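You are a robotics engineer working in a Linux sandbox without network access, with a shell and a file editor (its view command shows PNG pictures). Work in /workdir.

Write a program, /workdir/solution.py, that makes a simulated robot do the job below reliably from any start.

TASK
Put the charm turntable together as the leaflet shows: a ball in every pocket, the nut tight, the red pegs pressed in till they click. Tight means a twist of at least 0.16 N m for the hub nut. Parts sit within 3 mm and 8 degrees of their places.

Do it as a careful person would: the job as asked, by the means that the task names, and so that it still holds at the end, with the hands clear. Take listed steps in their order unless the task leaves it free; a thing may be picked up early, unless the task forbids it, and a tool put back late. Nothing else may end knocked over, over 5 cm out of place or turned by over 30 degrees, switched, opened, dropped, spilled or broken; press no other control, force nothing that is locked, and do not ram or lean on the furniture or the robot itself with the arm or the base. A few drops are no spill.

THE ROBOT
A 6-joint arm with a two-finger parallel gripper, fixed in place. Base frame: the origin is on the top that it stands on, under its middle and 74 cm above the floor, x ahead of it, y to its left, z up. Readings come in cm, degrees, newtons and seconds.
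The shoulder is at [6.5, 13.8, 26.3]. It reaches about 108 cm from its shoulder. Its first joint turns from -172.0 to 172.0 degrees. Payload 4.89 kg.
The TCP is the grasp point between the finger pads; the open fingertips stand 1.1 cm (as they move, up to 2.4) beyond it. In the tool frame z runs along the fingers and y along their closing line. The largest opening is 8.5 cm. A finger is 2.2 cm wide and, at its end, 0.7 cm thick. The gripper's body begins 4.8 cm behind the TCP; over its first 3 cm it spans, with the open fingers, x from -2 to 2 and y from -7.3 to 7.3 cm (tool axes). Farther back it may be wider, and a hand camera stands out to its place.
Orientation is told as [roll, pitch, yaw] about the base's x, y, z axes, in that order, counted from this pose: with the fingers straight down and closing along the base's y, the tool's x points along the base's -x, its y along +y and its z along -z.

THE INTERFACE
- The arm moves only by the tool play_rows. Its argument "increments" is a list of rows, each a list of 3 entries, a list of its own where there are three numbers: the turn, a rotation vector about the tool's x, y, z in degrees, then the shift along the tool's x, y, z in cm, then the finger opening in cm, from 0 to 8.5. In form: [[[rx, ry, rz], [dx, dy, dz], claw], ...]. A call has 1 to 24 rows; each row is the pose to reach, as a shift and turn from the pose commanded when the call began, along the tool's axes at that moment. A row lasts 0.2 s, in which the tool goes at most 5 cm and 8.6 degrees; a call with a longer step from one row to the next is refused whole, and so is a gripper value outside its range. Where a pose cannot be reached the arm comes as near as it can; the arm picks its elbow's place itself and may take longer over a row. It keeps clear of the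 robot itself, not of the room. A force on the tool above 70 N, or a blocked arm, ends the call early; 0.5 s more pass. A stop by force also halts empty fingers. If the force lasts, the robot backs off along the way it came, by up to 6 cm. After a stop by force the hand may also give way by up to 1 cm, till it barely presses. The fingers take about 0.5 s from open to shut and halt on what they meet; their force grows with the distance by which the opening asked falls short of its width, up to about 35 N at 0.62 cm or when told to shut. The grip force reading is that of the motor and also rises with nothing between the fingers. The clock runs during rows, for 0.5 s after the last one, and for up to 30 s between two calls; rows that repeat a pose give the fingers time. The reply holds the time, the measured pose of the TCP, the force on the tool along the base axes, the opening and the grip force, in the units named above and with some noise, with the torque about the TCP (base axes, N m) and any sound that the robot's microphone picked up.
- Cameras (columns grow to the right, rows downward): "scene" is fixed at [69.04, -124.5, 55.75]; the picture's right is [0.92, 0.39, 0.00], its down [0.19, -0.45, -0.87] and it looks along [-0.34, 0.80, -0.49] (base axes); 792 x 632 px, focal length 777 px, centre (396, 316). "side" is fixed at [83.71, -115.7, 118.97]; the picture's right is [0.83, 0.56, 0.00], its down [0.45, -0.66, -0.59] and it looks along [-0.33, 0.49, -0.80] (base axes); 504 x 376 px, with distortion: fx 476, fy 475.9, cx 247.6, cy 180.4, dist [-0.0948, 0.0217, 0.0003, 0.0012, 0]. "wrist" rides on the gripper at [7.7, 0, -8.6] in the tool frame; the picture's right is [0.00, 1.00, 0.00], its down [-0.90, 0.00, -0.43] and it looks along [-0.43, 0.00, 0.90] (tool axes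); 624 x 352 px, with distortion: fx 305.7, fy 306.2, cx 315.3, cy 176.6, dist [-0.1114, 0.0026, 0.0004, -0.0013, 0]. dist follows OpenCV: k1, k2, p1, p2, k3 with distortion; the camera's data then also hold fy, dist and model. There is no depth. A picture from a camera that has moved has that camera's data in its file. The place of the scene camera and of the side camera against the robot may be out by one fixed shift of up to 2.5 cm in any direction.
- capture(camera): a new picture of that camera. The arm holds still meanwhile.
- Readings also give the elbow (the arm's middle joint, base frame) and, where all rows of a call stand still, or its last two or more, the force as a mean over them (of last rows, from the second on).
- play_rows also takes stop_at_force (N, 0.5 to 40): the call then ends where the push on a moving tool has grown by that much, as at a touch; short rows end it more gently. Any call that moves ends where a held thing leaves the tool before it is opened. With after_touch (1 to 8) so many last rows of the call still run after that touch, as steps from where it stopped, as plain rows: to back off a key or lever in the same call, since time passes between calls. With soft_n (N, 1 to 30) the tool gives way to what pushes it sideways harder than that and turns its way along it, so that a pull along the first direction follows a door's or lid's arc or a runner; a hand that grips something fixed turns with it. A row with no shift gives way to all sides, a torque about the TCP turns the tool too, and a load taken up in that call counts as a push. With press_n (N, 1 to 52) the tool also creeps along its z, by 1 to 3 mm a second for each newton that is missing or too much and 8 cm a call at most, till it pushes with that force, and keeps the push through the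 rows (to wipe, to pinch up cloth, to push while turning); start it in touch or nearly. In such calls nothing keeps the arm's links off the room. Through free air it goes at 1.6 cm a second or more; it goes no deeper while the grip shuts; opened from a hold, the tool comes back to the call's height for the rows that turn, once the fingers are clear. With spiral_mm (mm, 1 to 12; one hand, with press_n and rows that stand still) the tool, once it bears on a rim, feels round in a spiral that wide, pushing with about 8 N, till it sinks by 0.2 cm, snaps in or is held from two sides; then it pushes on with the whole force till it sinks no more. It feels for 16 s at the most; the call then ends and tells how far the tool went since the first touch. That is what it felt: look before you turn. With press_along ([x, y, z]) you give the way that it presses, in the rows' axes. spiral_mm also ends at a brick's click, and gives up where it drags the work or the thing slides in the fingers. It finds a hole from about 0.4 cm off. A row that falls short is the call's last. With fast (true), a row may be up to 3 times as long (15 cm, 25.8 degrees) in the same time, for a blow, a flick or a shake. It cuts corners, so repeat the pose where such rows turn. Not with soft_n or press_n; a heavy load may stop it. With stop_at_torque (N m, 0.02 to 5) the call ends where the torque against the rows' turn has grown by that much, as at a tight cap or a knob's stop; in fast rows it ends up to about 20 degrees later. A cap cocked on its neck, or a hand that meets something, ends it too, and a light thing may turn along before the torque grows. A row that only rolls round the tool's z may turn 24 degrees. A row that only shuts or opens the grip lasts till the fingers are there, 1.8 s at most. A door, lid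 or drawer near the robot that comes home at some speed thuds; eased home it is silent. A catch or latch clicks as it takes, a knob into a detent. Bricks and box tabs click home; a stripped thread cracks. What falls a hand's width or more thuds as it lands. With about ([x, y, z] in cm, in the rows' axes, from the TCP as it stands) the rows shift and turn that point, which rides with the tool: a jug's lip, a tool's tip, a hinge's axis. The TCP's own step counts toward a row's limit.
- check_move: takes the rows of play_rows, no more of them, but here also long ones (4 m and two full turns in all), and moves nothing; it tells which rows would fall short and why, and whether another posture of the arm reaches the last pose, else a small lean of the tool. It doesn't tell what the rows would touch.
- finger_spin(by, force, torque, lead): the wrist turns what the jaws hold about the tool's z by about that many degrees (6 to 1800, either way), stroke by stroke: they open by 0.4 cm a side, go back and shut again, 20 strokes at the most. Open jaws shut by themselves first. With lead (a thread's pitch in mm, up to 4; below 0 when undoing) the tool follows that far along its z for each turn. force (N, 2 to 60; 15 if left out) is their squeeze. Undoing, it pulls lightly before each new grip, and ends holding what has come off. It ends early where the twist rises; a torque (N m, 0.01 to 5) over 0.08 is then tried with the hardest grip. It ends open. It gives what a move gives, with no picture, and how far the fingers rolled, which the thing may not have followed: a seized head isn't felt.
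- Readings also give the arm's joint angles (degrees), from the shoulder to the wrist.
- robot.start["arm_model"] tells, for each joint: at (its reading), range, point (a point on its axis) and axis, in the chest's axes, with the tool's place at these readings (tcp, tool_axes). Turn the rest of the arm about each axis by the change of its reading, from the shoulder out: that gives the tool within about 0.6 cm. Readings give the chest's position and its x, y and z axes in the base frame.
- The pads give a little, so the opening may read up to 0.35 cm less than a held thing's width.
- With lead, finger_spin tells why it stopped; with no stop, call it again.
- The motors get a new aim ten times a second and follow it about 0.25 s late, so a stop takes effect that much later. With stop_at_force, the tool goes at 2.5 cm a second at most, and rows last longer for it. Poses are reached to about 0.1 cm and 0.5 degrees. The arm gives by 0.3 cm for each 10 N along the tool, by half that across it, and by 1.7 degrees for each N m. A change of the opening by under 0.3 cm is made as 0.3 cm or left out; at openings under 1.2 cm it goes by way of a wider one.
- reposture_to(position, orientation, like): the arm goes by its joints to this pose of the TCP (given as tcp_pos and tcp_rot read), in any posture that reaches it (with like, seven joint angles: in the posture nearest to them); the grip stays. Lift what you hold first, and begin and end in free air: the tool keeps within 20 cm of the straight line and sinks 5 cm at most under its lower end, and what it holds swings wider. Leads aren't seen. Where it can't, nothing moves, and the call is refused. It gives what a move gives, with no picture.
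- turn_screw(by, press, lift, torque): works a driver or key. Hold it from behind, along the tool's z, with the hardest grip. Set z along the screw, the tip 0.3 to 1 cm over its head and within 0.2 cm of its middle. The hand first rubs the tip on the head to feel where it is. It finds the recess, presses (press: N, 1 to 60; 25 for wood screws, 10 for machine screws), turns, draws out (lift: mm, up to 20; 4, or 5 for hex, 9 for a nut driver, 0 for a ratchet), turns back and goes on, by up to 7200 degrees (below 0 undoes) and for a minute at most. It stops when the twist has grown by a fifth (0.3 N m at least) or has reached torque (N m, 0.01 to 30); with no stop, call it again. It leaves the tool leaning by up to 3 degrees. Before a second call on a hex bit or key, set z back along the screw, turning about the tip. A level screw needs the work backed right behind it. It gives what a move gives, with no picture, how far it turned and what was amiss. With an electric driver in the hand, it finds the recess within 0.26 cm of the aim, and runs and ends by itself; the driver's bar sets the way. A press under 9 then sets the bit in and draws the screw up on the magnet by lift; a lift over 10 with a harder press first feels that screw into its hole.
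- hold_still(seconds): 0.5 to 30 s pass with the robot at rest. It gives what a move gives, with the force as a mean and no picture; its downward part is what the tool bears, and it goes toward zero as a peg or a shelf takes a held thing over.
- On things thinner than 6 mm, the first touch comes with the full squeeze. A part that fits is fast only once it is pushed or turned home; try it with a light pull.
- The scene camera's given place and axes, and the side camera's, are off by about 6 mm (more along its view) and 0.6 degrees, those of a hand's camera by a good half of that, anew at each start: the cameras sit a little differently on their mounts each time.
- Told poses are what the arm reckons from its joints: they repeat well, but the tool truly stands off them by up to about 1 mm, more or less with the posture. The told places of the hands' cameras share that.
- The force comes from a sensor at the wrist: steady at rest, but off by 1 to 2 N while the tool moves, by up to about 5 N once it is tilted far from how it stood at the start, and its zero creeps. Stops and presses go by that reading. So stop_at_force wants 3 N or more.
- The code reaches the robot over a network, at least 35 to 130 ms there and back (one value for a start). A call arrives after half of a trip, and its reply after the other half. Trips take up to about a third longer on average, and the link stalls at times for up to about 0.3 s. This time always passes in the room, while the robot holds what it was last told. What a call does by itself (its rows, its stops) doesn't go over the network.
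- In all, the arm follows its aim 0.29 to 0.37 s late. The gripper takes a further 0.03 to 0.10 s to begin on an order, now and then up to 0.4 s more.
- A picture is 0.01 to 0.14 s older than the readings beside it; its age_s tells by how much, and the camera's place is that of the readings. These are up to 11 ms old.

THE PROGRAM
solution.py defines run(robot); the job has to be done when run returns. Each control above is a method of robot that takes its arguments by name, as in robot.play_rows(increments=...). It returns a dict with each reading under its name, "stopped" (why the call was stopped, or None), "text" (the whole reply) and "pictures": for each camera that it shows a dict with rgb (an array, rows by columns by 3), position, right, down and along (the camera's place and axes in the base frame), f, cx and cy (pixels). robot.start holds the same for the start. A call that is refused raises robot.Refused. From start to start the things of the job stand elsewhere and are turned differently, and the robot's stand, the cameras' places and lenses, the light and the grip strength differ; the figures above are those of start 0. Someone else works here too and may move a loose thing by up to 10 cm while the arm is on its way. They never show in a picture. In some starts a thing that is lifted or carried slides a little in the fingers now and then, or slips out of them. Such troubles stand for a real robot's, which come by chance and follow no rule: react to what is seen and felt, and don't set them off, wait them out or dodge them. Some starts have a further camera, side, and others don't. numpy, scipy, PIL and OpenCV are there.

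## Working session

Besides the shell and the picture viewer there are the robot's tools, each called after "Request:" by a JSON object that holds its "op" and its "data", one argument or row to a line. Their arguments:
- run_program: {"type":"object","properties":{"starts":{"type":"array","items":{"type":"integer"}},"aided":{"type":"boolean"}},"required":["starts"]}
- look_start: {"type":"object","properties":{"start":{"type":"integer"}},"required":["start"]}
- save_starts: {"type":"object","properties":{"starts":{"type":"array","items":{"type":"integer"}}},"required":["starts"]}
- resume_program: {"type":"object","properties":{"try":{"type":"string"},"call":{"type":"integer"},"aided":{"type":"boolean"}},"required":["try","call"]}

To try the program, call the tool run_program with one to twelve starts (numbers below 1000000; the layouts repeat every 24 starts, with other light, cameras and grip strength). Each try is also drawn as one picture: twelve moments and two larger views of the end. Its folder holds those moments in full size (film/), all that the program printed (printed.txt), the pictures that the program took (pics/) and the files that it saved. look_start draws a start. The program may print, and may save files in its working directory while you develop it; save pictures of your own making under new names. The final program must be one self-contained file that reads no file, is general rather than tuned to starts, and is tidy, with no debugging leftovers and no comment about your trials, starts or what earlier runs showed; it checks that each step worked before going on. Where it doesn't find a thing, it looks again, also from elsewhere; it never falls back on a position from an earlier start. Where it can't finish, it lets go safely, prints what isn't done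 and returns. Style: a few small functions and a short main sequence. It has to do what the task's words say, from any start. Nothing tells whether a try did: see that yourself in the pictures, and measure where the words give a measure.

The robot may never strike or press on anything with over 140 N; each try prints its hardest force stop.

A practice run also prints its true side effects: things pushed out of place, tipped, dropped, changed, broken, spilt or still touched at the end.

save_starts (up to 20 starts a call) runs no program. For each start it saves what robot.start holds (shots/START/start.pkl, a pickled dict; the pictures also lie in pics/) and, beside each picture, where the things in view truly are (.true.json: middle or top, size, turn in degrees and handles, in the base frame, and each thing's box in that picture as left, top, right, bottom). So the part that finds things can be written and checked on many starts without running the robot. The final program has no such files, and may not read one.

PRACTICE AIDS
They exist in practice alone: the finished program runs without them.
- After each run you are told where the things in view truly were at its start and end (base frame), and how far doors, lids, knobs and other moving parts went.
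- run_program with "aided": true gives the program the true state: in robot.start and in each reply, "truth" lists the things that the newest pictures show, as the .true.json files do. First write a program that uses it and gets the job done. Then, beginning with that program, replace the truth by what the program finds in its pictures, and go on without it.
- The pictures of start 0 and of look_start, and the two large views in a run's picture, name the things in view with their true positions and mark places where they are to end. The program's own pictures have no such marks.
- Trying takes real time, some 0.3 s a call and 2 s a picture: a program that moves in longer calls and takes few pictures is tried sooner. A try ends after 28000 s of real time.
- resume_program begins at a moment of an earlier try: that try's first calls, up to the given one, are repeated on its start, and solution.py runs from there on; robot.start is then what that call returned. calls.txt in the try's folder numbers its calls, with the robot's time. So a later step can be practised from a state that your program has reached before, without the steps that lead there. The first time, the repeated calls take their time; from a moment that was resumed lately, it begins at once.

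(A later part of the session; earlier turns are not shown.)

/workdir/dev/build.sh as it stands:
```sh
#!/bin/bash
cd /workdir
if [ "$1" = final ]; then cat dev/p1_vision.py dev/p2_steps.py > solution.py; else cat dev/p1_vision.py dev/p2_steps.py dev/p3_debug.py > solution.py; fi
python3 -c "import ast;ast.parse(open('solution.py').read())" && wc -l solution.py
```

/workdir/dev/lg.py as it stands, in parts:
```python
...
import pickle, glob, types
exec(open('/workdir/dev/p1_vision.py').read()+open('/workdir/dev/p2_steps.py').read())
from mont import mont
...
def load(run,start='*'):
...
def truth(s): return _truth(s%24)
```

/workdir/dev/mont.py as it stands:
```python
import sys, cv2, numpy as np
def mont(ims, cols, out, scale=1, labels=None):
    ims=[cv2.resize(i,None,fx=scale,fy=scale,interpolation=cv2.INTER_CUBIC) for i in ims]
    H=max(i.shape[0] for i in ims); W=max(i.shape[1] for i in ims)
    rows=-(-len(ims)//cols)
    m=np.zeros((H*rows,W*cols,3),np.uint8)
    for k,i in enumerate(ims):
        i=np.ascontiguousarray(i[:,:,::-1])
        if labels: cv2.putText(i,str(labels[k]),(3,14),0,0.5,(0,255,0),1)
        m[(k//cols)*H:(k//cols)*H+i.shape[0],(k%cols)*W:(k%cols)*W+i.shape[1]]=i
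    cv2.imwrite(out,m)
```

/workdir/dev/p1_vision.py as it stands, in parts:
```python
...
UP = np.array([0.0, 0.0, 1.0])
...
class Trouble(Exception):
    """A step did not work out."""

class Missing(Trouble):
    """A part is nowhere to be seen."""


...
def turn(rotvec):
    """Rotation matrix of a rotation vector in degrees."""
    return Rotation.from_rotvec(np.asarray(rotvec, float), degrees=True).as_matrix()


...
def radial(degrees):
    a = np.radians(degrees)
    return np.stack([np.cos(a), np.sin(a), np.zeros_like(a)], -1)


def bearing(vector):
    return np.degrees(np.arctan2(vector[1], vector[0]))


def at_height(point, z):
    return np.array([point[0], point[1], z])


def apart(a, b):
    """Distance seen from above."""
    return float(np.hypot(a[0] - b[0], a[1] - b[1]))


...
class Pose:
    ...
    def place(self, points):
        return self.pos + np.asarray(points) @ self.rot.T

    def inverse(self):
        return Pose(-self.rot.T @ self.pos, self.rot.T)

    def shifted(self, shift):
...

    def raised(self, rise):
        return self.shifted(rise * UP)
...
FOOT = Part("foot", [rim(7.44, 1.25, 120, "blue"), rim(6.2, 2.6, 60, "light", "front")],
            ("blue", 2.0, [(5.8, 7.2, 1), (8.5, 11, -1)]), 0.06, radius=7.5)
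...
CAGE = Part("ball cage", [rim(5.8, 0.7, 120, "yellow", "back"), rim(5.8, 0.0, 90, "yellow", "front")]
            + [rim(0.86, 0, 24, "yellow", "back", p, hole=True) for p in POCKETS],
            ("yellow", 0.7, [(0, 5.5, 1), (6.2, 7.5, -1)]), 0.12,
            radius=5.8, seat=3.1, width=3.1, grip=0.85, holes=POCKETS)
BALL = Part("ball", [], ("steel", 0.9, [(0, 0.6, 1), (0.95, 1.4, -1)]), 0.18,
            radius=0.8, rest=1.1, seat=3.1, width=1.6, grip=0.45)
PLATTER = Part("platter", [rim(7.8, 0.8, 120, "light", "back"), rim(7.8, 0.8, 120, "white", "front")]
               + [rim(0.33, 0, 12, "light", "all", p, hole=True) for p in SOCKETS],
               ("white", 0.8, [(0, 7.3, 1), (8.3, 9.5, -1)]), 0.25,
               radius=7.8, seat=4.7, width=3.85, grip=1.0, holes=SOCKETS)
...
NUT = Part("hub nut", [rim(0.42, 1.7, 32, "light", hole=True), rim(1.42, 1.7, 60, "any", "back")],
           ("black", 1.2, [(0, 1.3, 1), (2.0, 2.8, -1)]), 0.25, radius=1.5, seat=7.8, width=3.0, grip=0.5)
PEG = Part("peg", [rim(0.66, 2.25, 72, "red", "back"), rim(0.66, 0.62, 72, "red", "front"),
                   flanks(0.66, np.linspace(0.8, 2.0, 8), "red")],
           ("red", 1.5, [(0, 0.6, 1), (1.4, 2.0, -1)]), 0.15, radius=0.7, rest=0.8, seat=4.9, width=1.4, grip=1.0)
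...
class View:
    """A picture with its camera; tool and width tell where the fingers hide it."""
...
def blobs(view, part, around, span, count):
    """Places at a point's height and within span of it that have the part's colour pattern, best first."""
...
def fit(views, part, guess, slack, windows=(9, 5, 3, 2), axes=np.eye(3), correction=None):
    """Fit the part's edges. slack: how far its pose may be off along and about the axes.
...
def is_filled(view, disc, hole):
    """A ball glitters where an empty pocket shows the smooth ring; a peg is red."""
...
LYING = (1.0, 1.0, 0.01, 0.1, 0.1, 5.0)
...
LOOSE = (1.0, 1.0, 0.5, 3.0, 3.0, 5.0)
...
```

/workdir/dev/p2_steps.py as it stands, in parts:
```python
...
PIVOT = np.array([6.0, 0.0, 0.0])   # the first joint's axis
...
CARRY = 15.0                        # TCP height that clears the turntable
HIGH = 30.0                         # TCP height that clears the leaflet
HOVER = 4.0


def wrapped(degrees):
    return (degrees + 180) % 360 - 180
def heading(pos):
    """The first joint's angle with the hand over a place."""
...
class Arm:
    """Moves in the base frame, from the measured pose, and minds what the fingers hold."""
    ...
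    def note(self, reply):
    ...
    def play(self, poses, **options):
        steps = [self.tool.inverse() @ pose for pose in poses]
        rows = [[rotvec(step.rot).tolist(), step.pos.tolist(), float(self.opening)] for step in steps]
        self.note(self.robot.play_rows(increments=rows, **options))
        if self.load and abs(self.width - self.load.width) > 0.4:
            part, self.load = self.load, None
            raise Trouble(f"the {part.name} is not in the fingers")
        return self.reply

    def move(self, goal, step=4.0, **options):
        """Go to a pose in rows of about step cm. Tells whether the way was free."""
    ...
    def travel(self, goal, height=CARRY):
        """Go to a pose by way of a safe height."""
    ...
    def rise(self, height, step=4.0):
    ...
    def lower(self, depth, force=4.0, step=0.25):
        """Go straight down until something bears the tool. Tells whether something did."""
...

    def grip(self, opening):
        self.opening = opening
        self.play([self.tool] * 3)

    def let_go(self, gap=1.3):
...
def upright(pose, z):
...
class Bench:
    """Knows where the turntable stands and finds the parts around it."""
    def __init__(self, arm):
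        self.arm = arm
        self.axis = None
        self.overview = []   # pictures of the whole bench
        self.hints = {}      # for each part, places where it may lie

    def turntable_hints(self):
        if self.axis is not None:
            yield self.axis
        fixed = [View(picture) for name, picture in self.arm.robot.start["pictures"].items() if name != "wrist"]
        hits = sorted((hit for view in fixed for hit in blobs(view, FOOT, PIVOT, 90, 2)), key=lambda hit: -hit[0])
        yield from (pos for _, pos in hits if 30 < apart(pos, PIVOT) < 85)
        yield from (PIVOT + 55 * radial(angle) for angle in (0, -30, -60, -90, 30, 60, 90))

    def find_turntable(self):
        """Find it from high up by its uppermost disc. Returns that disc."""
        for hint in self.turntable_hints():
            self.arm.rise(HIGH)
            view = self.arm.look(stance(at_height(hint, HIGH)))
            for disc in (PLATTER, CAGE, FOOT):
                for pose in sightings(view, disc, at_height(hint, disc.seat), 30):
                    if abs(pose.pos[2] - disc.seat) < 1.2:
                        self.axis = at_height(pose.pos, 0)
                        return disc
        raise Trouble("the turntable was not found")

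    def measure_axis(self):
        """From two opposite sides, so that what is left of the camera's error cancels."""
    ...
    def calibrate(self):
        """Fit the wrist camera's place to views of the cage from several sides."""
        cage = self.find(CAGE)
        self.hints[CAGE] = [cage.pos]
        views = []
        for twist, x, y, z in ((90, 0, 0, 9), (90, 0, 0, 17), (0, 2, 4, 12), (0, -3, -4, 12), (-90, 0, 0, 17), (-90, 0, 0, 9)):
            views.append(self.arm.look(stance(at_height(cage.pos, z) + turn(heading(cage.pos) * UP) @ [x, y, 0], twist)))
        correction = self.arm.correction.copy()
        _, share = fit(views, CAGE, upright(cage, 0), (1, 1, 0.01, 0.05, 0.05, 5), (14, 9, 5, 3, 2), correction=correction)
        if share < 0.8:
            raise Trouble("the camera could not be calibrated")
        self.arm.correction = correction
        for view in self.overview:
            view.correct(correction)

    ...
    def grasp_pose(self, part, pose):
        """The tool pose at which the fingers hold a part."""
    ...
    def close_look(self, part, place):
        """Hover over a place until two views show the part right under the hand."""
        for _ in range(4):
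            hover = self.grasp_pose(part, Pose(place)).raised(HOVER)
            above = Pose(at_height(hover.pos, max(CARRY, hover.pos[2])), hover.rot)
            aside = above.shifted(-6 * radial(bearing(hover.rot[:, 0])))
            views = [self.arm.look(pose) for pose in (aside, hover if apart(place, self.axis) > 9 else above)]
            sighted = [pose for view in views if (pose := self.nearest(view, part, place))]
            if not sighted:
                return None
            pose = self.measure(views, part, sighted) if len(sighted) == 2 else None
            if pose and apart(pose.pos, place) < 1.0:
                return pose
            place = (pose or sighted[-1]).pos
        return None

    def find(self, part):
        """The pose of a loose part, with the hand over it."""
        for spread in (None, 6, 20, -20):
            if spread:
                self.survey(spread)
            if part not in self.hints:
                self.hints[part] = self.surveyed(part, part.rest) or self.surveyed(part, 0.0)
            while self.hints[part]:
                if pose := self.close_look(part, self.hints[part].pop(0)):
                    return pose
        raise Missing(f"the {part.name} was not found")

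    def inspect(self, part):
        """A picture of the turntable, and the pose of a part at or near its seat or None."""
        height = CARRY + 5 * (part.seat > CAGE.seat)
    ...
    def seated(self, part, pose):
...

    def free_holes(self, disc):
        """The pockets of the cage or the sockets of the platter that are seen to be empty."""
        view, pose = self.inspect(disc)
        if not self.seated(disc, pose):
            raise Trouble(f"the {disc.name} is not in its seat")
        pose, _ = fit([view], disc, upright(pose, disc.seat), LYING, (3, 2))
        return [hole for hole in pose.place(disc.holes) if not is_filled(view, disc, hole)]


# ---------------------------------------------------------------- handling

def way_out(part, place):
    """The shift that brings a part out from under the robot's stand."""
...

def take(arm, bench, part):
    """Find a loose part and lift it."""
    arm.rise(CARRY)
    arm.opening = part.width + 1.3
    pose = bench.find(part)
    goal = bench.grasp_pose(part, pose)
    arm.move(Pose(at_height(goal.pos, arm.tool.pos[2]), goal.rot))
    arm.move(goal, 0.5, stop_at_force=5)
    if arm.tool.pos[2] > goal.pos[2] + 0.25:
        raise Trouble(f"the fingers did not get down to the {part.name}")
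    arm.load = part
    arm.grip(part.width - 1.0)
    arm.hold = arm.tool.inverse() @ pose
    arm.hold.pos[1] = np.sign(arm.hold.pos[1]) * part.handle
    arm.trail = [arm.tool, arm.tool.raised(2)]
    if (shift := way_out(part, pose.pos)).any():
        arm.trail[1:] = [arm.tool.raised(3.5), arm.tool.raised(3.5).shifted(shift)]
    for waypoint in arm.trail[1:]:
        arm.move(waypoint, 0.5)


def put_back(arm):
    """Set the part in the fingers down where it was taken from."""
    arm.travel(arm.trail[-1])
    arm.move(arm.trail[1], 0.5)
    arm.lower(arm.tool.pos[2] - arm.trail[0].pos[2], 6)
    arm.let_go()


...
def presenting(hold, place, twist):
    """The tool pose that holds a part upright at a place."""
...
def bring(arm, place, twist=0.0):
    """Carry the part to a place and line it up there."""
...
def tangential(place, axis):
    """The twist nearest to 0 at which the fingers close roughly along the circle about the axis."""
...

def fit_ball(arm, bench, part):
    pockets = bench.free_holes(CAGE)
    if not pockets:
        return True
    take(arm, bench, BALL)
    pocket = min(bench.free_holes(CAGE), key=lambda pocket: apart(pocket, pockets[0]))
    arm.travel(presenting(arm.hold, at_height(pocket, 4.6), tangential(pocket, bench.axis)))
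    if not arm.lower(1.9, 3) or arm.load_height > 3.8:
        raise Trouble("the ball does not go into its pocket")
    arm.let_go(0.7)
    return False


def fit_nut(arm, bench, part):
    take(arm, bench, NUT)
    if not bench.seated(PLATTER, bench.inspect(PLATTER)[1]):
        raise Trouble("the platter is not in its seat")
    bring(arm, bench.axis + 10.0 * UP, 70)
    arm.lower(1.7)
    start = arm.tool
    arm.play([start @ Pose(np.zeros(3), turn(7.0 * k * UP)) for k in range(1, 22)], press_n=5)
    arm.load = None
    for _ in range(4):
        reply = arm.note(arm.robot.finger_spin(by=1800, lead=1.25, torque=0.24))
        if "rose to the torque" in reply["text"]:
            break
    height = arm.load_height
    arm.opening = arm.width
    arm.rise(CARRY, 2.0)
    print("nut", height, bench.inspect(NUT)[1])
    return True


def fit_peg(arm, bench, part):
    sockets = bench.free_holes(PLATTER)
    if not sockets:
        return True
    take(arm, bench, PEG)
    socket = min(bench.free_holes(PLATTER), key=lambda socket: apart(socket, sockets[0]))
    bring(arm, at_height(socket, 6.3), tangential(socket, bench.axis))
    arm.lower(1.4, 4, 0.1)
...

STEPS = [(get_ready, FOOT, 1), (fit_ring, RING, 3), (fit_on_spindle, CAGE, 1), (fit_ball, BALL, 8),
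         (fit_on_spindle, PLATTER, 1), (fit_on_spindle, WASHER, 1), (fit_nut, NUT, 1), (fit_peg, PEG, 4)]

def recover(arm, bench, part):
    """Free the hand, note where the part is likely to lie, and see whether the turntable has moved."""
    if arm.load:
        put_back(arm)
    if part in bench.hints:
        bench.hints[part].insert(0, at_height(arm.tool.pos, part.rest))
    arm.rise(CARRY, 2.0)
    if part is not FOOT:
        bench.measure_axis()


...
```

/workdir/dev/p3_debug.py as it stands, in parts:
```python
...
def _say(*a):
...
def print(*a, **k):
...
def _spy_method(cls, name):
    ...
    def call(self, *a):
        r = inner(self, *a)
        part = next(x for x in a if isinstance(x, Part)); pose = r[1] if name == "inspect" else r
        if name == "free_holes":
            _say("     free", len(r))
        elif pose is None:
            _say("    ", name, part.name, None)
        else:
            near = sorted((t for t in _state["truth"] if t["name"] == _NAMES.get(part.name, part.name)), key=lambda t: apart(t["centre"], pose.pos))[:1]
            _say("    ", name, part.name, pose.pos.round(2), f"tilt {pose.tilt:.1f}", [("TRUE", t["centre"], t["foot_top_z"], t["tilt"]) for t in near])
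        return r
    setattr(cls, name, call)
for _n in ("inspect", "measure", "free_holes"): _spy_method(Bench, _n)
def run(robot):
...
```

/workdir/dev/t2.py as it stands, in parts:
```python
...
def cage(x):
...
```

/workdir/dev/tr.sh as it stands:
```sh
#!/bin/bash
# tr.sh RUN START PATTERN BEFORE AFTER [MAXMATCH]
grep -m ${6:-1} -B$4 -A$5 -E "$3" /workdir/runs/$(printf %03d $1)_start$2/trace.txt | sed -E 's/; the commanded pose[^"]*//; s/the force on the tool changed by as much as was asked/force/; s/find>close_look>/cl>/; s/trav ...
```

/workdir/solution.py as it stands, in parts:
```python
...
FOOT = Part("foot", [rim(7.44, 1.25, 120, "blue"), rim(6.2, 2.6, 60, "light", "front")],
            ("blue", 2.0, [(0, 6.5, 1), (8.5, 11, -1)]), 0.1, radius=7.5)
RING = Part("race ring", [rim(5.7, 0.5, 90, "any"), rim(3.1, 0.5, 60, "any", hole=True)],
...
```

```bash
cd /workdir && sed -i 's/("blue", 2.0, \[(0, 6.5, 1), (8.5, 11, -1)\]), 0.1, radius=7.5)/("blue", 2.0, [(5.8, 7.2, 1), (8.5, 11, -1)]), 0.06, radius=7.5)/' dev/p1_vision.py && cat > dev/t_foot.py <<'E'
exec(open('/workdir/dev/lg.py').read())
import pickle
for s in range(0,40):
    st=pickle.load(open(f'/workdir/shots/{s}/start.pkl','rb')); T=truth(s)['turntable foot'][0]
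    out=[]
    for n,p in st['pictures'].items():
        if n=='wrist':continue
        v=View(p); row=[]
        for sc,pos in blobs(v,FOOT,PIVOT,90,5):
            if not 30<apart(pos,PIVOT)<85: continue
            pose,sh=fit([v],FOOT,Pose(pos),LOOSE,(9,5,5,3,2))
            row.append((round(float(sc),2),round(float(sh),2),round(apart(pose.pos,T))))
        out.append((n,row))
    print(s,out)
E
python3 dev/t_foot.py
```

```text
0 [('scene', [(0.27, 0.77, 1)]), ('side', [(0.28, 0.9, 1), (0.14, 0.69, 93), (0.1, 0.73, 117)])]
1 [('scene', [(0.19, 0.54, 1)]), ('side', [(0.26, 0.83, 1)])]
2 [('scene', [(0.29, 0.72, 2)]), ('side', [(0.3, 1.0, 0), (0.06, 0.26, 54)])]
3 [('scene', [(0.27, 0.65, 1)]), ('side', [(0.27, 0.86, 1), (0.09, 0.38, 62)])]
4 [('scene', [(0.25, 0.71, 1)]), ('side', [(0.26, 0.92, 0), (0.08, 0.56, 58)])]
5 [('scene', [(0.29, 0.71, 1)]), ('side', [(0.28, 0.88, 1), (0.09, 0.45, 123), (0.07, 0.31, 49)])]
6 [('scene', [(0.28, 0.71, 1)]), ('side', [(0.27, 0.91, 1), (0.06, 0.38, 90)])]
7 [('scene', [(0.2, 0.5, 1)]), ('side', [(0.27, 1.0, 1)])]
8 [('scene', [(0.23, 0.65, 1)]), ('side', [(0.29, 0.89, 0)])]
9 [('scene', [(0.21, 0.62, 0)]), ('side', [(0.3, 0.96, 1), (0.1, 0.38, 70), (0.08, 0.49, 102), (0.08, 0.47, 135)])]
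10 [('scene', [(0.25, 0.59, 1)]), ('side', [(0.26, 0.9, 1), (0.09, 0.47, 111)])]
11 [('scene', [(0.3, 0.69, 1), (0.06, 0.18, 34)]), ('side', [(0.29, 0.89, 1), (0.09, 0.4, 63), (0.08, 0.38, 59)])]
12 [('scene', [(0.36, 0.71, 1), (0.08, 0.37, 72), (0.06, 0.25, 27)]), ('side', [(0.35, 1.0, 1), (0.16, 0.48, 52)])]
13 [('scene', [(0.28, 0.48, 1), (0.08, 0.21, 29)]), ('side', [(0.21, 0.75, 1)])]
14 [('scene', [(0.27, 0.74, 2)]), ('side', [(0.28, 0.9, 2), (0.1, 0.6, 126), (0.06, 0.31, 54)])]
15 [('scene', [(0.28, 0.76, 1)]), ('side', [(0.25, 0.86, 1), (0.11, 0.57, 83)])]
16 [('scene', [(0.28, 0.72, 2)]), ('side', [(0.29, 0.89, 2), (0.1, 0.4, 84), (0.09, 0.16, 93)])]
17 [('scene', [(0.23, 0.61, 2)]), ('side', [(0.28, 0.91, 0), (0.1, 0.47, 69)])]
18 [('scene', [(0.26, 0.68, 1)]), ('side', [(0.29, 0.89, 1), (0.1, 0.47, 51), (0.06, 0.3, 44)])]
19 [('scene', [(0.23, 0.66, 1)]), ('side', [(0.23, 0.9, 0)])]
20 [('scene', [(0.24, 0.69, 1), (0.11, 0.42, 58), (0.09, 0.34, 41)]), ('side', [(0.35, 0.92, 0), (0.15, 0.43, 93), (0.08, 0.34, 53), (0.07, 0.16, 100)])]
21 [('scene', [(0.22, 0.48, 2)]), ('side', [(0.27, 0.9, 1), (0.08, 0.55, 55)])]
22 [('scene', [(0.31, 0.79, 1)]), ('side', [(0.3, 0.89, 1), (0.09, 0.53, 135), (0.09, 0.54, 91), (0.07, 0.42, 63)])]
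23 [('scene', [(0.24, 0.5, 1), (0.07, 0.17, 34)]), ('side', [(0.35, 0.91, 1), (0.12, 0.73, 106), (0.09, 0.29, 49), (0.08, 0.37, 41)])]
24 [('scene', [(0.26, 0.64, 2), (0.08, 0.2, 96)]), ('side', [(0.28, 0.9, 2), (0.14, 0.73, 102)])]
25 [('scene', [(0.29, 0.87, 0)]), ('side', [(0.22, 1.0, 1)])]
26 [('scene', [(0.31, 0.65, 1), (0.07, 0.21, 33)]), ('side', [(0.27, 0.84, 1), (0.11, 0.42, 18), (0.07, 0.26, 51)])]
27 [('scene', [(0.28, 0.72, 1), (0.09, 0.27, 96)]), ('side', [(0.23, 0.86, 1), (0.06, 0.14, 71)])]
28 [('scene', [(0.26, 0.83, 1), (0.07, 0.09, 40), (0.07, 0.25, 55)]), ('side', [(0.27, 0.88, 1), (0.15, 0.62, 69)])]
29 [('scene', [(0.21, 0.51, 1)]), ('side', [(0.26, 0.92, 1), (0.12, 0.51, 53)])]
30 [('scene', [(0.3, 0.84, 1)]), ('side', [(0.28, 0.92, 1), (0.07, 0.32, 82)])]
31 [('scene', [(0.26, 0.76, 0), (0.09, 0.28, 66)]), ('side', [(0.29, 0.9, 1), (0.12, 0.66, 79)])]
32 [('scene', [(0.28, 0.65, 0), (0.12, 0.44, 94), (0.06, 0.24, 32)]), ('side', [(0.24, 0.9, 1), (0.08, 0.64, 110), (0.08, 0.5, 103)])]
33 [('scene', [(0.23, 0.6, 0)]), ('side', [(0.29, 0.87, 1), (0.08, 0.5, 128), (0.08, 0.33, 56), (0.07, 0.32, 49)])]
34 [('scene', [(0.27, 0.68, 1)]), ('side', [(0.29, 0.92, 1)])]
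35 [('scene', [(0.24, 0.65, 1)]), ('side', [(0.25, 0.82, 1)])]
36 [('scene', [(0.17, 0.49, 3)]), ('side', [(0.26, 0.86, 1), (0.08, 0.32, 60)])]
37 [('scene', [(0.24, 0.58, 2)]), ('side', [(0.27, 0.83, 0), (0.08, 0.3, 65), (0.07, 0.38, 46)])]
38 [('scene', [(0.22, 0.59, 1)]), ('side', [(0.28, 0.92, 0)])]
39 [('scene', [(0.22, 0.48, 3), (0.07, 0.39, 68)]), ('side', [(0.32, 0.94, 1), (0.12, 0.44, 63)])]
```

```bash
cd /workdir && W=420 dev/tr.sh 20 2 "fit_nut>bring" 0 16; python3 - <<'E'
exec(open('/workdir/dev/lg.py').read())
L,c=load(20,2)
import itertools
print([t for t,d in L if 'fit_nut' in t])
E
grep -n "finger_spin" runs/020_start2/calls.txt | cut -c1-200; W=300 dev/tr.sh 20 2 "##### [0-9]+ peg 5" 14 3
```

```text
367 fit_nut>bring>tm 12  t 580.5 [22.49, -45.48, 15.01] [-0.5, -0.1, -16.3] F [-0.1, 0.4, 0.2] w 2.95 26.5 
368 fit_nut>bring>tm 2  t 581.6 [22.55, -45.47, 12.88] [-0.3, 0.4, -15.8] F [-0.5, 0.4, -0.1] w 2.95 26.5 
369 PIC 89 fit_nut>bring>measure_hold>look
     fit measure_hold hub nut [ 22.41 -45.48  10.  ] tilt 0.3 share 0.71 moved [-0.08 -0.01 -0.  ] [('TRUE', [22.5, -45.5, 10.9], [10.0, 11.7], 0)] 
370 fit_nut>bring>settle>move 2  t 582.8 [22.62, -45.55, 12.87] [0.2, 0.2, -16.3] F [-0.3, 0.2, 0.2] w 2.95 26.6 
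371 fit_nut>bring>settle>move 2  t 583.9 [22.69, -45.44, 12.88] [-0.5, -0.1, -16.3] F [-0.5, 0.3, -0.5] w 2.95 26.9 
372 fit_nut>bring>settle>move 2  t 585.0 [22.54, -45.52, 12.87] [0.0, 0.2, -15.8] F [-0.3, 0.1, -0.1] w 2.95 26.0 
373 fit_nut>bring>settle>move 2  t 586.1 [22.71, -45.48, 12.95] [0.0, 0.1, -16.3] F [-0.3, 0.0, -0.7] w 2.95 26.6 
374 fit_nut>lower>move 8 {'saf': 4.0} t 587.8 [22.73, -45.51, 12.05] [0.0, 0.1, -16.3] F [-0.4, 0.0, 1.0] w 2.95 26.1 ["stopped in row 6: force"]
375 fit_nut 21 {'press_n': 5} t 592.7 [22.55, -45.41, 11.44] [0.1, -0.3, -163.3] F [-3.6, 1.5, 3.5] w 2.92 26.5 
376 fit_nut 0 {'by': 1800, 'lead': 1.25, 'torque': 0.24} t 656.6 [22.56, -45.43, 11.18] [0.1, 0.0, 127.1] F [-0.6, 0.9, -0.4] w 4.39 0.1 ['fingers rolled: 970.0', 'strokes: 6']
377 fit_nut 0 {'by': 1800, 'lead': 1.25, 'torque': 0.24} t 718.9 [22.49, -45.34, 10.78] [0.2, -0.8, 127.3] F [-0.4, 0.4, 0.3] w 4.39 0.1 ['fingers rolled: 900.0', 'strokes: 6']
378 fit_nut 0 {'by': 1800, 'lead': 1.25, 'torque': 0.24} t 753.5 [22.56, -45.42, 10.62] [-0.3, 0.8, -80.5] F [-1.4, 0.1, 0.0] w 4.39 0.1 ['fingers rolled: 252.0', 'strokes: 4', 'stopped: the twist at the wrist rose to the torque asked for']
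379 fit_nut>rise>move 4  t 755.0 [22.56, -45.39, 15.01] [-0.3, 0.8, -80.5] F [-0.2, 0.3, -0.4] w 4.39 0.2 
380 fit_nut>inspect>look>tm 3  t 756.3 [22.61, -47.47, 20.01] [-0.1, 0.0, -85.9] F [0.1, 0.3, -0.6] w 4.39 0.0 
381 PIC 90 fit_nut>inspect>look
     inspect hub nut [ 22.48 -45.38   7.8 ] tilt 0.0 [('TRUE', [22.5, -45.4, 8.7], [7.8, 9.5], 0)]
['356 fit_nut>take>find>close_look>look', '359 fit_nut>take>find>close_look>look', '366 fit_nut>inspect>look', '369 fit_nut>bring>measure_hold>look', '381 fit_nut>inspect>look']
376:376 656.6 s finger_spin
377:377 718.9 s finger_spin
378:378 753.5 s finger_spin
465 fit_peg>free_holes>inspect>look>tm 16  t 922.4 [22.6, -47.44, 19.96] [-0.5, -0.1, -86.2] F [-0.1, -0.4, -0.4] w 1.37 25.3 
466 PIC 120 fit_peg>free_holes>inspect>look
     inspect platter [ 22.46 -45.4    4.73] tilt 0.1 [('TRUE', [22.5, -45.4, 6.0], [4.7, 7.3], 0)]
     fit free_holes platter [ 22.46 -45.41   4.71] tilt 0.1 share 0.93 moved [-0.   -0.    0.01] [('TRUE', [22.5, -45.4, 6.0], [4.7, 7.3], 0)] 
     free 4
467 fit_peg>bring>tm 5  t 924.2 [24.33, -40.09, 15.0] [0.5, 0.3, -84.6] F [-0.1, -0.6, 0.0] w 1.37 24.7 
468 fit_peg>bring>tm 4  t 925.7 [24.36, -40.15, 9.72] [0.2, 0.1, -84.7] F [-0.3, -0.2, 0.4] w 1.37 25.4 
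469 PIC 121 fit_peg>bring>measure_hold>look
     fit measure_hold peg [ 24.37 -40.05   6.33] tilt 0.2 share 0.59 moved [-0.    0.09 -0.  ] [('TRUE', [40.7, -82.7, 2.9], [0.8, 5.0], 0)] 
470 fit_peg>bring>settle>move 2  t 926.9 [24.32, -40.23, 9.68] [0.2, 0.1, -84.7] F [-0.3, 0.1, 0.2] w 1.37 24.7 
471 fit_peg>lower>move 16 {'saf': 4} t 930.1 [24.36, -40.21, 8.8] [0.2, 0.2, -84.7] F [-0.2, 0.6, 1.7] w 1.37 25.3 ["stopped in row 13: force"]
472 fit_peg>move 5  t 931.8 [24.36, -40.2, 8.71] [0.3, 0.3, -84.6] F [0.2, 1.7, 7.1] w 1.37 25.2 
473 fit_peg>move 5  t 933.5 [24.4, -40.23, 8.56] [0.4, 0.3, -84.6] F [0.2, 2.2, 9.8] w 1.37 25.2 
474 fit_peg>move 5  t 935.2 [24.39, -40.22, 8.22] [0.3, 0.3, -84.7] F [0.9, 2.9, 10.2] w 1.37 24.8 ['heard: snap']
##### 474 peg 5.41 4.83 True [0.9, 2.9, 10.2]
475 fit_peg>move 3  t 936.5 [24.37, -40.23, 8.26] [0.4, 0.5, -84.6] F [1.2, 2.9, 2.5] w 1.37 24.6 
476 fit_peg>let_go>move 2  t 937.6 [24.37, -40.22, 8.27] [0.3, 0.3, -84.6] F [0.1, 0.6, 0.6] w 1.37 24.6 
477 fit_peg>let_go>grip 3  t 939.1 [24.33, -40.3, 8.26] [0.3, 0.3, -84.6] F [0.2, 0.3, 0.0] w 2.74 0.0 
```

```bash
cd /workdir && cp dev/p2_steps.py dev/p2_v2.py && python3 - <<'E'
import re
p='/workdir/dev/p1_vision.py'; s=open(p).read()
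s=s.replace('''class Missing(Trouble):
    """A part is nowhere to be seen."""
''','''class Slipped(Trouble):
    """A part has left the fingers."""


class Missing(Trouble):
    """A part is nowhere to be seen."""
''')
open(p,'w').write(s)
p='/workdir/dev/p2_steps.py'; s=open(p).read()
def rep(a,b):
    global s
    assert s.count(a)==1,(s.count(a),a)
    s=s.replace(a,b)
rep('''            raise Trouble(f"the {part.name} is not in the fingers")''','''            raise Slipped(f"the {part.name} is not in the fingers")''')
rep('''    def grip(self, opening):
''','''    def screw(self, degrees):
        """Spin the nut along its thread. Tells whether the twist rose to the torque that makes it tight."""
        self.load = None
        self.note(self.robot.finger_spin(by=degrees, lead=np.copysign(PITCH, degrees), torque=TORQUE))
        self.opening = self.width
        return "rose to the torque" in self.reply["text"]

    def grip(self, opening):
''')
rep('''HOVER = 4.0
''','''HOVER = 4.0
PITCH = 1.25                        # mm, of the stud's thread
TORQUE = 0.24                       # N m, half as much again as the least that counts as tight
''')
rep(s[s.index('    def turntable_hints(self):'):s.index('    def find_turntable')],'''    def turntable_hints(self):
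        """Round where it stood, or at first where the fixed cameras show its blue foot."""
        if self.axis is not None:
            return [self.axis + offset * radial(heading(self.axis)) for offset in (0, 10, -10)]
        hits = []
        for name in set(self.arm.robot.start["pictures"]) - {"wrist"}:
            view = View(self.arm.robot.capture(camera=name)["pictures"][name])
            hits += [hit for hit in blobs(view, FOOT, PIVOT, 90, 3) if 30 < apart(hit[1], PIVOT) < 85][:1]
        return [pos for _, pos in sorted(hits, key=lambda hit: -hit[0])]

''')
rep('''        self.hints = {}      # for each part, places where it may lie
''','''        self.hints = {}      # for each part, places where it may lie
        self.clicked = []    # the sockets whose pegs are home
''')
rep('''        self.hints[CAGE] = [cage.pos]
''','')
rep('''            aside = above.shifted(-6 * radial(bearing(hover.rot[:, 0])))
''','''            aside = above.shifted(np.copysign(8, hover.rot[:, 1] @ (self.axis - place)) * hover.rot[:, 1])
''')
rep('''            while self.hints[part]:
                if pose := self.close_look(part, self.hints[part].pop(0)):
                    return pose
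''','''            while self.hints[part]:
                if pose := self.close_look(part, self.hints[part].pop(0)):
                    self.hints[part].append(pose.pos)
                    return pose
            if self.overview and (pose := self.close_look(part, self.axis + part.seat * UP)):
                return pose
''')
rep(s[s.index('    def free_holes(self, disc):'):s.index('# ---------------------------------------------------------------- handling')],'''    def holes(self, disc):
        """The pockets of the cage or the sockets of the platter: those seen empty, and the others."""
        view, pose = self.inspect(disc)
        if not self.seated(disc, pose):
            raise Trouble(f"the {disc.name} is not in its seat")
        pose, _ = fit([view], disc, upright(pose, disc.seat), LYING, (3, 2))
        holes = pose.place(disc.holes)
        filled = np.array([is_filled(view, disc, hole) for hole in holes])
        return list(holes[~filled]), list(holes[filled])

    def hole_near(self, disc, place):
        """The empty hole next to a place, seen anew, for the disc turns easily."""
        empty, _ = self.holes(disc)
        if not empty:
            raise Trouble(f"no hole of the {disc.name} is seen to be empty")
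        return min(empty, key=lambda hole: apart(hole, place))


''')
rep(s[s.index('def take(arm, bench, part):'):s.index('def put_back')],'''def grasp(arm, bench, part, pose=None):
    """Close the fingers on a part at a pose, or else on one that is found."""
    arm.rise(CARRY)
    arm.opening = part.width + 1.3
    pose = pose or bench.find(part)
    goal = bench.grasp_pose(part, pose)
    arm.travel(Pose(at_height(goal.pos, max(arm.tool.pos[2], goal.pos[2] + 3)), goal.rot))
    arm.move(goal, 0.5, stop_at_force=5)
    if arm.tool.pos[2] > goal.pos[2] + 0.25:
        raise Trouble(f"the fingers did not get down to the {part.name}")
    arm.load = part
    arm.grip(part.width - 1.0)
    arm.hold = arm.tool.inverse() @ pose
    arm.hold.pos[1] = np.sign(arm.hold.pos[1]) * part.handle
    arm.trail = [arm.tool, arm.tool.raised(2)]
    if (shift := way_out(part, pose.pos)).any():
        arm.trail[1:] = [arm.tool.raised(3.5), arm.tool.raised(3.5).shifted(shift)]


def lift(arm):
    for waypoint in arm.trail[1:]:
        arm.move(waypoint, 0.5)


def take(arm, bench, part):
    grasp(arm, bench, part)
    lift(arm)


''')
rep(s[s.index('def fit_ball(arm, bench, part):'):s.index('STEPS = [')],'''def fit_ball(arm, bench, part):
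    pockets, _ = bench.holes(CAGE)
    if not pockets:
        return True
    take(arm, bench, BALL)
    pocket = bench.hole_near(CAGE, pockets[0])
    arm.travel(presenting(arm.hold, at_height(pocket, 4.6), tangential(pocket, bench.axis)))
    if not arm.lower(1.9, 3) or arm.load_height > 3.8:
        raise Trouble("the ball does not go into its pocket")
    arm.let_go(0.7)
    return False


def start_nut(arm, bench):
    """Carry the nut to the stud and turn it into the thread."""
    lift(arm)
    if not bench.seated(PLATTER, bench.inspect(PLATTER)[1]):
        raise Trouble("the platter is not in its seat")
    bring(arm, bench.axis + 10.0 * UP, 70)
    if not arm.lower(1.7):
        raise Trouble("the hub nut does not meet the stud")
    start = arm.tool
    arm.play([start @ Pose(np.zeros(3), turn(7.0 * k * UP)) for k in range(1, 22)], press_n=5)


def fit_nut(arm, bench, part):
    grasp(arm, bench, NUT)
    if apart(arm.tool.pos, bench.axis) > 0.5:
        start_nut(arm, bench)
    tight = any(arm.screw(1800) for _ in range(4))
    if tight and arm.load_height > NUT.seat + 0.25:
        arm.screw(-720)
        arm.grip(NUT.width + 1.3)
        tight = False
    arm.rise(CARRY, 2.0)
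    if not tight or not bench.seated(NUT, bench.inspect(NUT)[1]):
        raise Slipped("the hub nut is not tight on the washer")
    return True


def press_home(arm):
    """Push the peg down till it clicks, then take the push off. Tells whether it is home."""
    clicked = False
    while not clicked and arm.reply["contact_force"][2] < 50 and arm.load_height > PEG.seat - 1.0:
        arm.move(arm.tool.raised(-0.3), 0.1)
        clicked = "snap" in arm.reply["text"]
    arm.move(arm.tool.raised(0.03 * arm.reply["contact_force"][2]), 0.2)
    return clicked


def fit_peg(arm, bench, part):
    empty, filled = bench.holes(PLATTER)
    standing = [socket for socket in filled if all(apart(socket, other) > 3 for other in bench.clicked)]
    if standing:
        socket = standing[0]
        grasp(arm, bench, PEG, Pose(at_height(socket, 5.4)))
    elif empty:
        take(arm, bench, PEG)
        socket = bench.hole_near(PLATTER, empty[0])
        bring(arm, at_height(socket, 6.3), tangential(socket, bench.axis))
        arm.lower(1.4, 4, 0.1)
    else:
        return True
    if not press_home(arm):
        raise Trouble("the peg did not click")
    bench.clicked.append(socket)
    arm.let_go()
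    return False


''')
rep(s[s.index('def recover(arm, bench, part):'):],'''def recover(arm, bench, part, trouble):
    """Free the hand, note where a lost part is likely to lie, and see whether the turntable has moved."""
    if isinstance(trouble, Slipped):
        bench.hints.setdefault(part, []).insert(0, at_height(arm.tool.pos, part.rest))
    if arm.load:
        put_back(arm)
    arm.rise(CARRY, 2.0)
    if part is not FOOT:
        bench.measure_axis()


def complete(arm, bench, step, part, rounds):
    """Repeat a step until it is seen to be done. Tells whether it is."""
    pending = None
    for _ in range(rounds + 9):
        try:
            if pending:
                recover(arm, bench, part, pending)
            pending = None
            if step(arm, bench, part):
                return True
        except (Trouble, arm.robot.Refused) as trouble:
            print(f"{part.name}: {trouble}")
            pending = trouble
            if isinstance(trouble, Missing):
                break
    return False


def stand_clear(arm):
    try:
        if arm.load:
            put_back(arm)
        arm.rise(HIGH)
    except (Trouble, arm.robot.Refused) as trouble:
        print(f"standing clear: {trouble}")


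def run(robot):
    arm = Arm(robot)
    bench = Bench(arm)
    for k, (step, part, rounds) in enumerate(STEPS):
        if not complete(arm, bench, step, part, rounds):
            print("Not done:", ", ".join(part.name for _, part, _ in STEPS[max(k, 1):]))
            break
    stand_clear(arm)
''')
open(p,'w').write(s)
p='/workdir/dev/p3_debug.py'; s=open(p).read()
rep('''        if name == "free_holes":
            _say("     free", len(r))''','''        if name == "holes":
            _say("     free", len(r[0]))''')
rep('"measure", "free_holes")','"measure", "holes")')
open(p,'w').write(s)
E
dev/build.sh
```

```text
1073 solution.py
```

Request:
{"op": "run_program", "data": {
  "starts": [0,2,14,35],
  "aided": true
}}

```text
start 0: the program ran to its end; ended at 1229 s after 580 calls; force stops 0; side effects: none; picture: runs/021_start0/film.png
truly, at the start (base frame, cm): turntable foot middle [26.9, -49.5, 4.6], turned 98.0 degrees; race ring middle [21.3, -68.1, 1.2], turned 104.0 degrees; ball cage middle [39.8, -67.8, 0.8], turned 88.0 degrees; steel ball middle [45.5, -39.7, 1.9], turned 94.0 degrees; steel ball middle [45.2, -35.5, 1.9], turned 94.0 degrees; steel ball middle [44.9, -31.3, 1.9], turned 94.0 degrees; steel ball middle [44.6, -27.1, 1.9], turned 94.0 degrees; steel ball middle [41.4, -40.0, 1.9], turned 94.0 degrees; steel ball middle [41.0, -35.8, 1.9], turned 94.0 degrees; steel ball middle [40.7, -31.6, 1.9], turned 94.0 degrees; steel ball middle [40.4, -27.4, 1.9], turned 94.0 degrees; turntable platter middle [21.8, -28.1, 1.3], turned 104.0 degrees; brass washer middle [21.9, -80.1, 2.3], turned 90.0 degrees; hub nut middle [40.4, -56.9, 0.9], turned 62.0 degrees; charm peg middle [43.4, -80.2, 2.9], turned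 90.0 degrees; charm peg middle [38.4, -80.2, 2.9], turned 90.0 degrees
truly, at the end (base frame, cm): turntable foot middle [26.9, -49.5, 4.6], turned 98.0 degrees; race ring middle [26.9, -49.5, 2.9], turned 113.0 degrees; ball cage middle [26.9, -49.5, 3.9], turned 78.0 degrees; steel ball middle [24.5, -45.8, 3.9], turned 70.0 degrees; turntable platter middle [26.9, -49.4, 6.0], turned 109.0 degrees; brass washer middle [26.9, -49.5, 7.5], turned 96.0 degrees; hub nut middle [26.9, -49.5, 8.7], turned -120.0 degrees; charm peg middle [43.4, -80.2, 2.9], turned 90.0 degrees; charm peg middle [38.4, -80.2, 2.9], turned 90.0 degrees; charm peg middle [33.4, -80.2, 2.9], turned 90.0 degrees; charm peg middle [28.4, -80.1, 2.9], turned 90.0 degrees; ring rest middle [21.4, -68.1, 0.5], turned 103.0 degrees; ball block middle [43.0, -33.6, 0.7], turned 95.0 degrees; turntable leaflet middle [-6.3, -51.6, 13.3], turned 94.0 degrees; peg block middle [31.9, -80.2, 1.3], turned 90.0 degrees
hub nut: the hub nut is not tight on the washer
hub nut: the hub nut is not tight on the washer
hub nut: the hub nut is not tight on the washer
hub nut: the hub nut is not tight on the washer
hub nut: the hub nut is not tight on the washer
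hub nut: the hub nut is not tight on the washer
hub nut: the hub nut is not tight on the washer
hub nut: the hub nut is not tight on the washer
hub nut: the hub nut is not tight on the washer
hub nut: the hub nut is not tight on the washer
Not done: hub nut, peg

start 2: the program ran to its end; ended at 1162 s after 681 calls; force stops 0; side effects: none; picture: runs/021_start2/film.png
truly, at the start (base frame, cm): turntable foot middle [22.5, -45.4, 4.6], turned 85.0 degrees; race ring middle [13.5, -63.5, 1.2], turned 118.0 degrees; ball cage middle [33.2, -67.9, 0.8], turned 68.0 degrees; steel ball middle [41.7, -32.0, 1.9], turned 71.0 degrees; steel ball middle [43.0, -28.0, 1.9], turned 71.0 degrees; steel ball middle [44.4, -24.0, 1.9], turned 71.0 degrees; steel ball middle [45.7, -20.1, 1.9], turned 71.0 degrees; steel ball middle [37.7, -30.7, 1.9], turned 71.0 degrees; steel ball middle [39.1, -26.7, 1.9], turned 71.0 degrees; steel ball middle [40.4, -22.7, 1.9], turned 71.0 degrees; steel ball middle [41.7, -18.7, 1.9], turned 71.0 degrees; turntable platter middle [14.2, -27.0, 1.3], turned 92.0 degrees; brass washer middle [24.3, -80.6, 2.3], turned 83.0 degrees; hub nut middle [44.0, -49.2, 0.9], turned 89.0 degrees; charm peg middle [45.6, -83.4, 2.9], turned 83.0 degrees; charm peg middle [40.7, -82.7, 2.9], turned 83.0 degrees
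truly, at the end (base frame, cm): turntable foot middle [22.5, -45.4, 4.6], turned 85.0 degrees; race ring middle [22.4, -45.4, 2.9], turned 130.0 degrees; ball cage middle [22.5, -45.5, 3.9], turned 61.0 degrees; steel ball middle [26.8, -44.3, 3.9], turned 0.0 degrees; steel ball middle [23.8, -49.7, 3.9], turned 46.0 degrees; steel ball middle [18.7, -43.4, 3.9], turned 60.0 degrees; steel ball middle [26.4, -47.6, 3.9], turned 58.0 degrees; steel ball middle [24.7, -41.6, 3.9], turned 38.0 degrees; steel ball middle [20.5, -49.3, 3.9], turned 36.0 degrees; steel ball middle [18.2, -46.7, 3.9], turned -21.0 degrees; steel ball middle [21.3, -41.2, 3.9], turned 29.0 degrees; turntable platter middle [22.5, -45.5, 6.0], turned 112.0 degrees; brass washer middle [22.5, -45.4, 7.5], turned 79.0 degrees; hub nut middle [22.5, -45.4, 8.7], turned 141.0 degrees; charm peg middle [47.0, -85.4, 2.1], turned 34.0 degrees; charm peg middle [24.7, -40.3, 7.0], turned 69.0 degrees
peg: the peg is not in the fingers
peg: the peg did not click
peg: the peg did not click
peg: the peg was not found
Not done: peg

start 14: the program ran to its end; ended at 1164 s after 617 calls; force stops 0; side effects: none; picture: runs/021_start14/film.png
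truly, at the start (base frame, cm): turntable foot middle [27.5, -47.8, 4.6], turned 91.0 degrees; race ring middle [17.0, -67.2, 1.2], turned 114.0 degrees; ball cage middle [35.8, -64.3, 0.8], turned 104.0 degrees; steel ball middle [43.1, -30.6, 1.9], turned 105.0 degrees; steel ball middle [42.0, -26.5, 1.9], turned 105.0 degrees; steel ball middle [41.0, -22.5, 1.9], turned 105.0 degrees; steel ball middle [39.9, -18.4, 1.9], turned 105.0 degrees; steel ball middle [39.0, -31.7, 1.9], turned 105.0 degrees; steel ball middle [38.0, -27.6, 1.9], turned 105.0 degrees; steel ball middle [36.9, -23.5, 1.9], turned 105.0 degrees; steel ball middle [35.8, -19.5, 1.9], turned 105.0 degrees; turntable platter middle [22.8, -26.1, 1.3], turned 88.0 degrees; brass washer middle [19.3, -80.6, 2.3], turned 71.0 degrees; hub nut middle [38.2, -49.9, 0.9], turned 90.0 degrees; charm peg middle [39.6, -87.5, 2.9], turned 71.0 degrees; charm peg middle [34.9, -85.9, 2.9], turned 71.0 degrees
truly, at the end (base frame, cm): turntable foot middle [27.5, -47.8, 4.6], turned 91.0 degrees; race ring middle [27.4, -47.9, 2.9], turned 125.0 degrees; ball cage middle [27.4, -47.8, 3.9], turned 91.0 degrees; turntable platter middle [27.4, -47.7, 6.0], turned 72.0 degrees; brass washer middle [27.4, -47.8, 7.5], turned 30.0 degrees; hub nut middle [27.5, -47.8, 8.7], turned -158.0 degrees; charm peg middle [24.9, -42.8, 7.0], turned 67.0 degrees; charm peg middle [30.8, -60.7, 0.7], turned 4.0 degrees; charm peg middle [32.4, -45.4, 7.1], turned 24.0 degrees; charm peg middle [27.0, -76.5, 0.7], turned -156.0 degrees; ring rest middle [16.8, -66.8, 0.5], turned 116.0 degrees; turntable leaflet middle [-4.3, -51.8, 13.3], turned 87.0 degrees; ball block middle [39.2, -25.2, 0.7], turned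 104.0 degrees
washer: the washer is not in the fingers
peg: the peg is not in the fingers
peg: the peg did not click
peg: the peg was not found
Not done: peg

start 35: the program ran to its end; ended at 1129 s after 647 calls; force stops 0; side effects: none; picture: runs/021_start35/film.png
truly, at the start (base frame, cm): turntable foot middle [28.3, 40.9, 4.6], turned -136.0 degrees; race ring middle [48.9, 45.2, 1.2], turned -142.0 degrees; ball cage middle [32.5, 58.9, 0.8], turned -136.0 degrees; steel ball middle [7.8, 40.9, 1.9], turned -112.0 degrees; steel ball middle [6.3, 37.0, 1.9], turned -112.0 degrees; steel ball middle [4.7, 33.1, 1.9], turned -112.0 degrees; steel ball middle [3.2, 29.2, 1.9], turned -112.0 degrees; steel ball middle [11.7, 39.3, 1.9], turned -112.0 degrees; steel ball middle [10.2, 35.4, 1.9], turned -112.0 degrees; steel ball middle [8.6, 31.5, 1.9], turned -112.0 degrees; steel ball middle [7.1, 27.6, 1.9], turned -112.0 degrees; turntable platter middle [17.5, 16.2, 1.3], turned -126.0 degrees; brass washer middle [51.3, 58.6, 2.3], turned -162.0 degrees; hub nut middle [23.4, 52.0, 0.9], turned -113.0 degrees; charm peg middle [44.8, 79.1, 2.9], turned -162.0 degrees; charm peg middle [46.3, 74.3, 2.9], turned -162.0 degrees
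truly, at the end (base frame, cm): turntable foot middle [28.3, 40.9, 4.6], turned -136.0 degrees; race ring middle [28.4, 40.9, 2.9], turned -130.0 degrees; ball cage middle [28.3, 40.9, 3.9], turned -146.0 degrees; steel ball middle [24.0, 41.8, 3.9], turned -171.0 degrees; steel ball middle [24.7, 38.5, 3.9], turned -137.0 degrees; steel ball middle [32.0, 43.4, 3.9], turned -140.0 degrees; steel ball middle [30.8, 37.3, 3.9], turned -83.0 degrees; steel ball middle [25.9, 44.6, 3.9], turned -71.0 degrees; steel ball middle [32.6, 40.1, 3.9], turned -157.0 degrees; steel ball middle [29.2, 45.2, 3.9], turned -112.0 degrees; steel ball middle [27.5, 36.5, 3.9], turned -110.0 degrees; turntable platter middle [28.2, 40.9, 6.0], turned -94.0 degrees; brass washer middle [28.2, 40.9, 7.5], turned -158.0 degrees; hub nut middle [28.3, 40.9, 8.7], turned 69.0 degrees; charm peg middle [24.5, 45.2, 7.0], turned -112.0 degrees; charm peg middle [24.1, 37.3, 7.0], turned -165.0 degrees
washer: the washer is not in the fingers
peg: the peg did not click
peg: the peg did not click
peg: the peg was not found
Not done: peg
```

```bash
cd /workdir && W=330 dev/tr.sh 21 0 "fit_nut>start_nut>bring" 0 22 | cut -c1-330
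```

```text
347 fit_nut>start_nut>bring>tm 12  t 530.0 [26.85, -49.41, 14.99] [-0.6, 0.1, -11.5] F [-0.5, -1.5, 1.2] w 3.0 31.5 
348 fit_nut>start_nut>bring>tm 2  t 531.1 [26.95, -49.39, 12.9] [-0.6, 0.1, -11.5] F [0.1, -1.2, 0.5] w 3.0 31.8 
349 PIC 85 fit_nut>start_nut>bring>measure_hold>look
     fit measure_hold hub nut [ 26.97 -49.41  10.02] tilt 0.2 share 0.66 moved [-0.    0.01 -0.01] [('TRUE', [27.0, -49.4, 10.9], [10.0, 11.8], 1)] 
350 fit_nut>start_nut>bring>settle>move 2  t 532.3 [26.86, -49.44, 12.91] [-0.6, 0.1, -11.5] F [-0.3, -1.4, 0.1] w 3.0 31.7 
351 fit_nut>start_nut>lower>move 8 {'saf': 4.0} t 534.1 [26.85, -49.5, 11.97] [-0.5, 0.1, -11.5] F [-1.1, -0.5, 0.4] w 3.0 32.3 ["stopped in row 6: force"]
352 fit_nut>start_nut 21 {'press_n': 5} t 539.2 [26.96, -49.46, 11.37] [-0.1, -0.3, -158.5] F [2.0, 1.8, 3.9] w 3.0 31.8 
353 fit_nut>screw 0 {'by': 1800, 'lead': np.float64(1.25), 'torque': 0.24} t 604.1 [26.85, -49.48, 11.01] [-0.3, -0.3, 131.4] F [-0.1, -1.3, 0.6] w 4.49 0.2 ['fingers rolled: 970.0', 'strokes: 6']
354 fit_nut>screw 0 {'by': 1800, 'lead': np.float64(1.25), 'torque': 0.24} t 666.2 [26.86, -49.49, 10.73] [-0.5, 0.4, 131.2] F [0.1, -0.8, 1.0] w 4.49 0.0 ['fingers rolled: 900.0', 'strokes: 6']
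355 fit_nut>screw 0 {'by': 1800, 'lead': np.float64(1.25), 'torque': 0.24} t 691.3 [26.93, -49.46, 10.67] [0.0, 0.6, -158.8] F [-0.4, -0.8, -0.1] w 4.52 0.0 ['fingers rolled: 136.0', 'strokes: 3', 'stopped: the twist at the wrist rose to the torque asked for']
356 fit_nut>rise>move 4  t 692.8 [26.92, -49.47, 15.01] [0.0, 0.6, -158.8] F [0.0, 0.4, 0.8] w 4.52 0.0 
357 fit_nut>inspect>look>tm 13  t 696.1 [27.18, -51.41, 19.97] [0.0, 0.1, -81.6] F [-0.3, -0.5, -0.3] w 4.52 0.1 
358 PIC 86 fit_nut>inspect>look
     inspect hub nut None
##### 358 hub nut: the hub nut is not tight on the washer
359 recover>measure_axis>find_turntable>rise>move 4  t 697.7 [27.17, -51.42, 30.06] [0.0, 0.1, -81.6] F [0.0, -1.1, 0.5] w 4.52 0.2 
360 recover>measure_axis>find_turntable>look>tm 2  t 698.9 [26.9, -49.43, 29.94] [0.1, -0.3, -81.1] F [0.1, -1.2, 0.4] w 4.52 0.1 
361 PIC 87 recover>measure_axis>find_turntable>look
362 recover>measure_axis>look>tm 14  t 702.6 [26.86, -49.35, 19.7] [-0.3, 0.1, -171.7] F [0.4, -1.0, 0.5] w 4.52 0.0 
363 PIC 88 recover>measure_axis>look
364 recover>measure_axis>look>tm 23  t 708.1 [26.84, -49.33, 19.67] [-0.2, 0.1, -19.3] F [-0.2, -0.6, 1.7] w 4.52 0.1 
365 recover>measure_axis>look>tm 5  t 709.8 [26.95, -49.4, 19.73] [-0.2, 0.1, 8.4] F [0.5, -0.6, 0.4] w 4.52 0.0 
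366 PIC 89 recover>measure_axis>look
```

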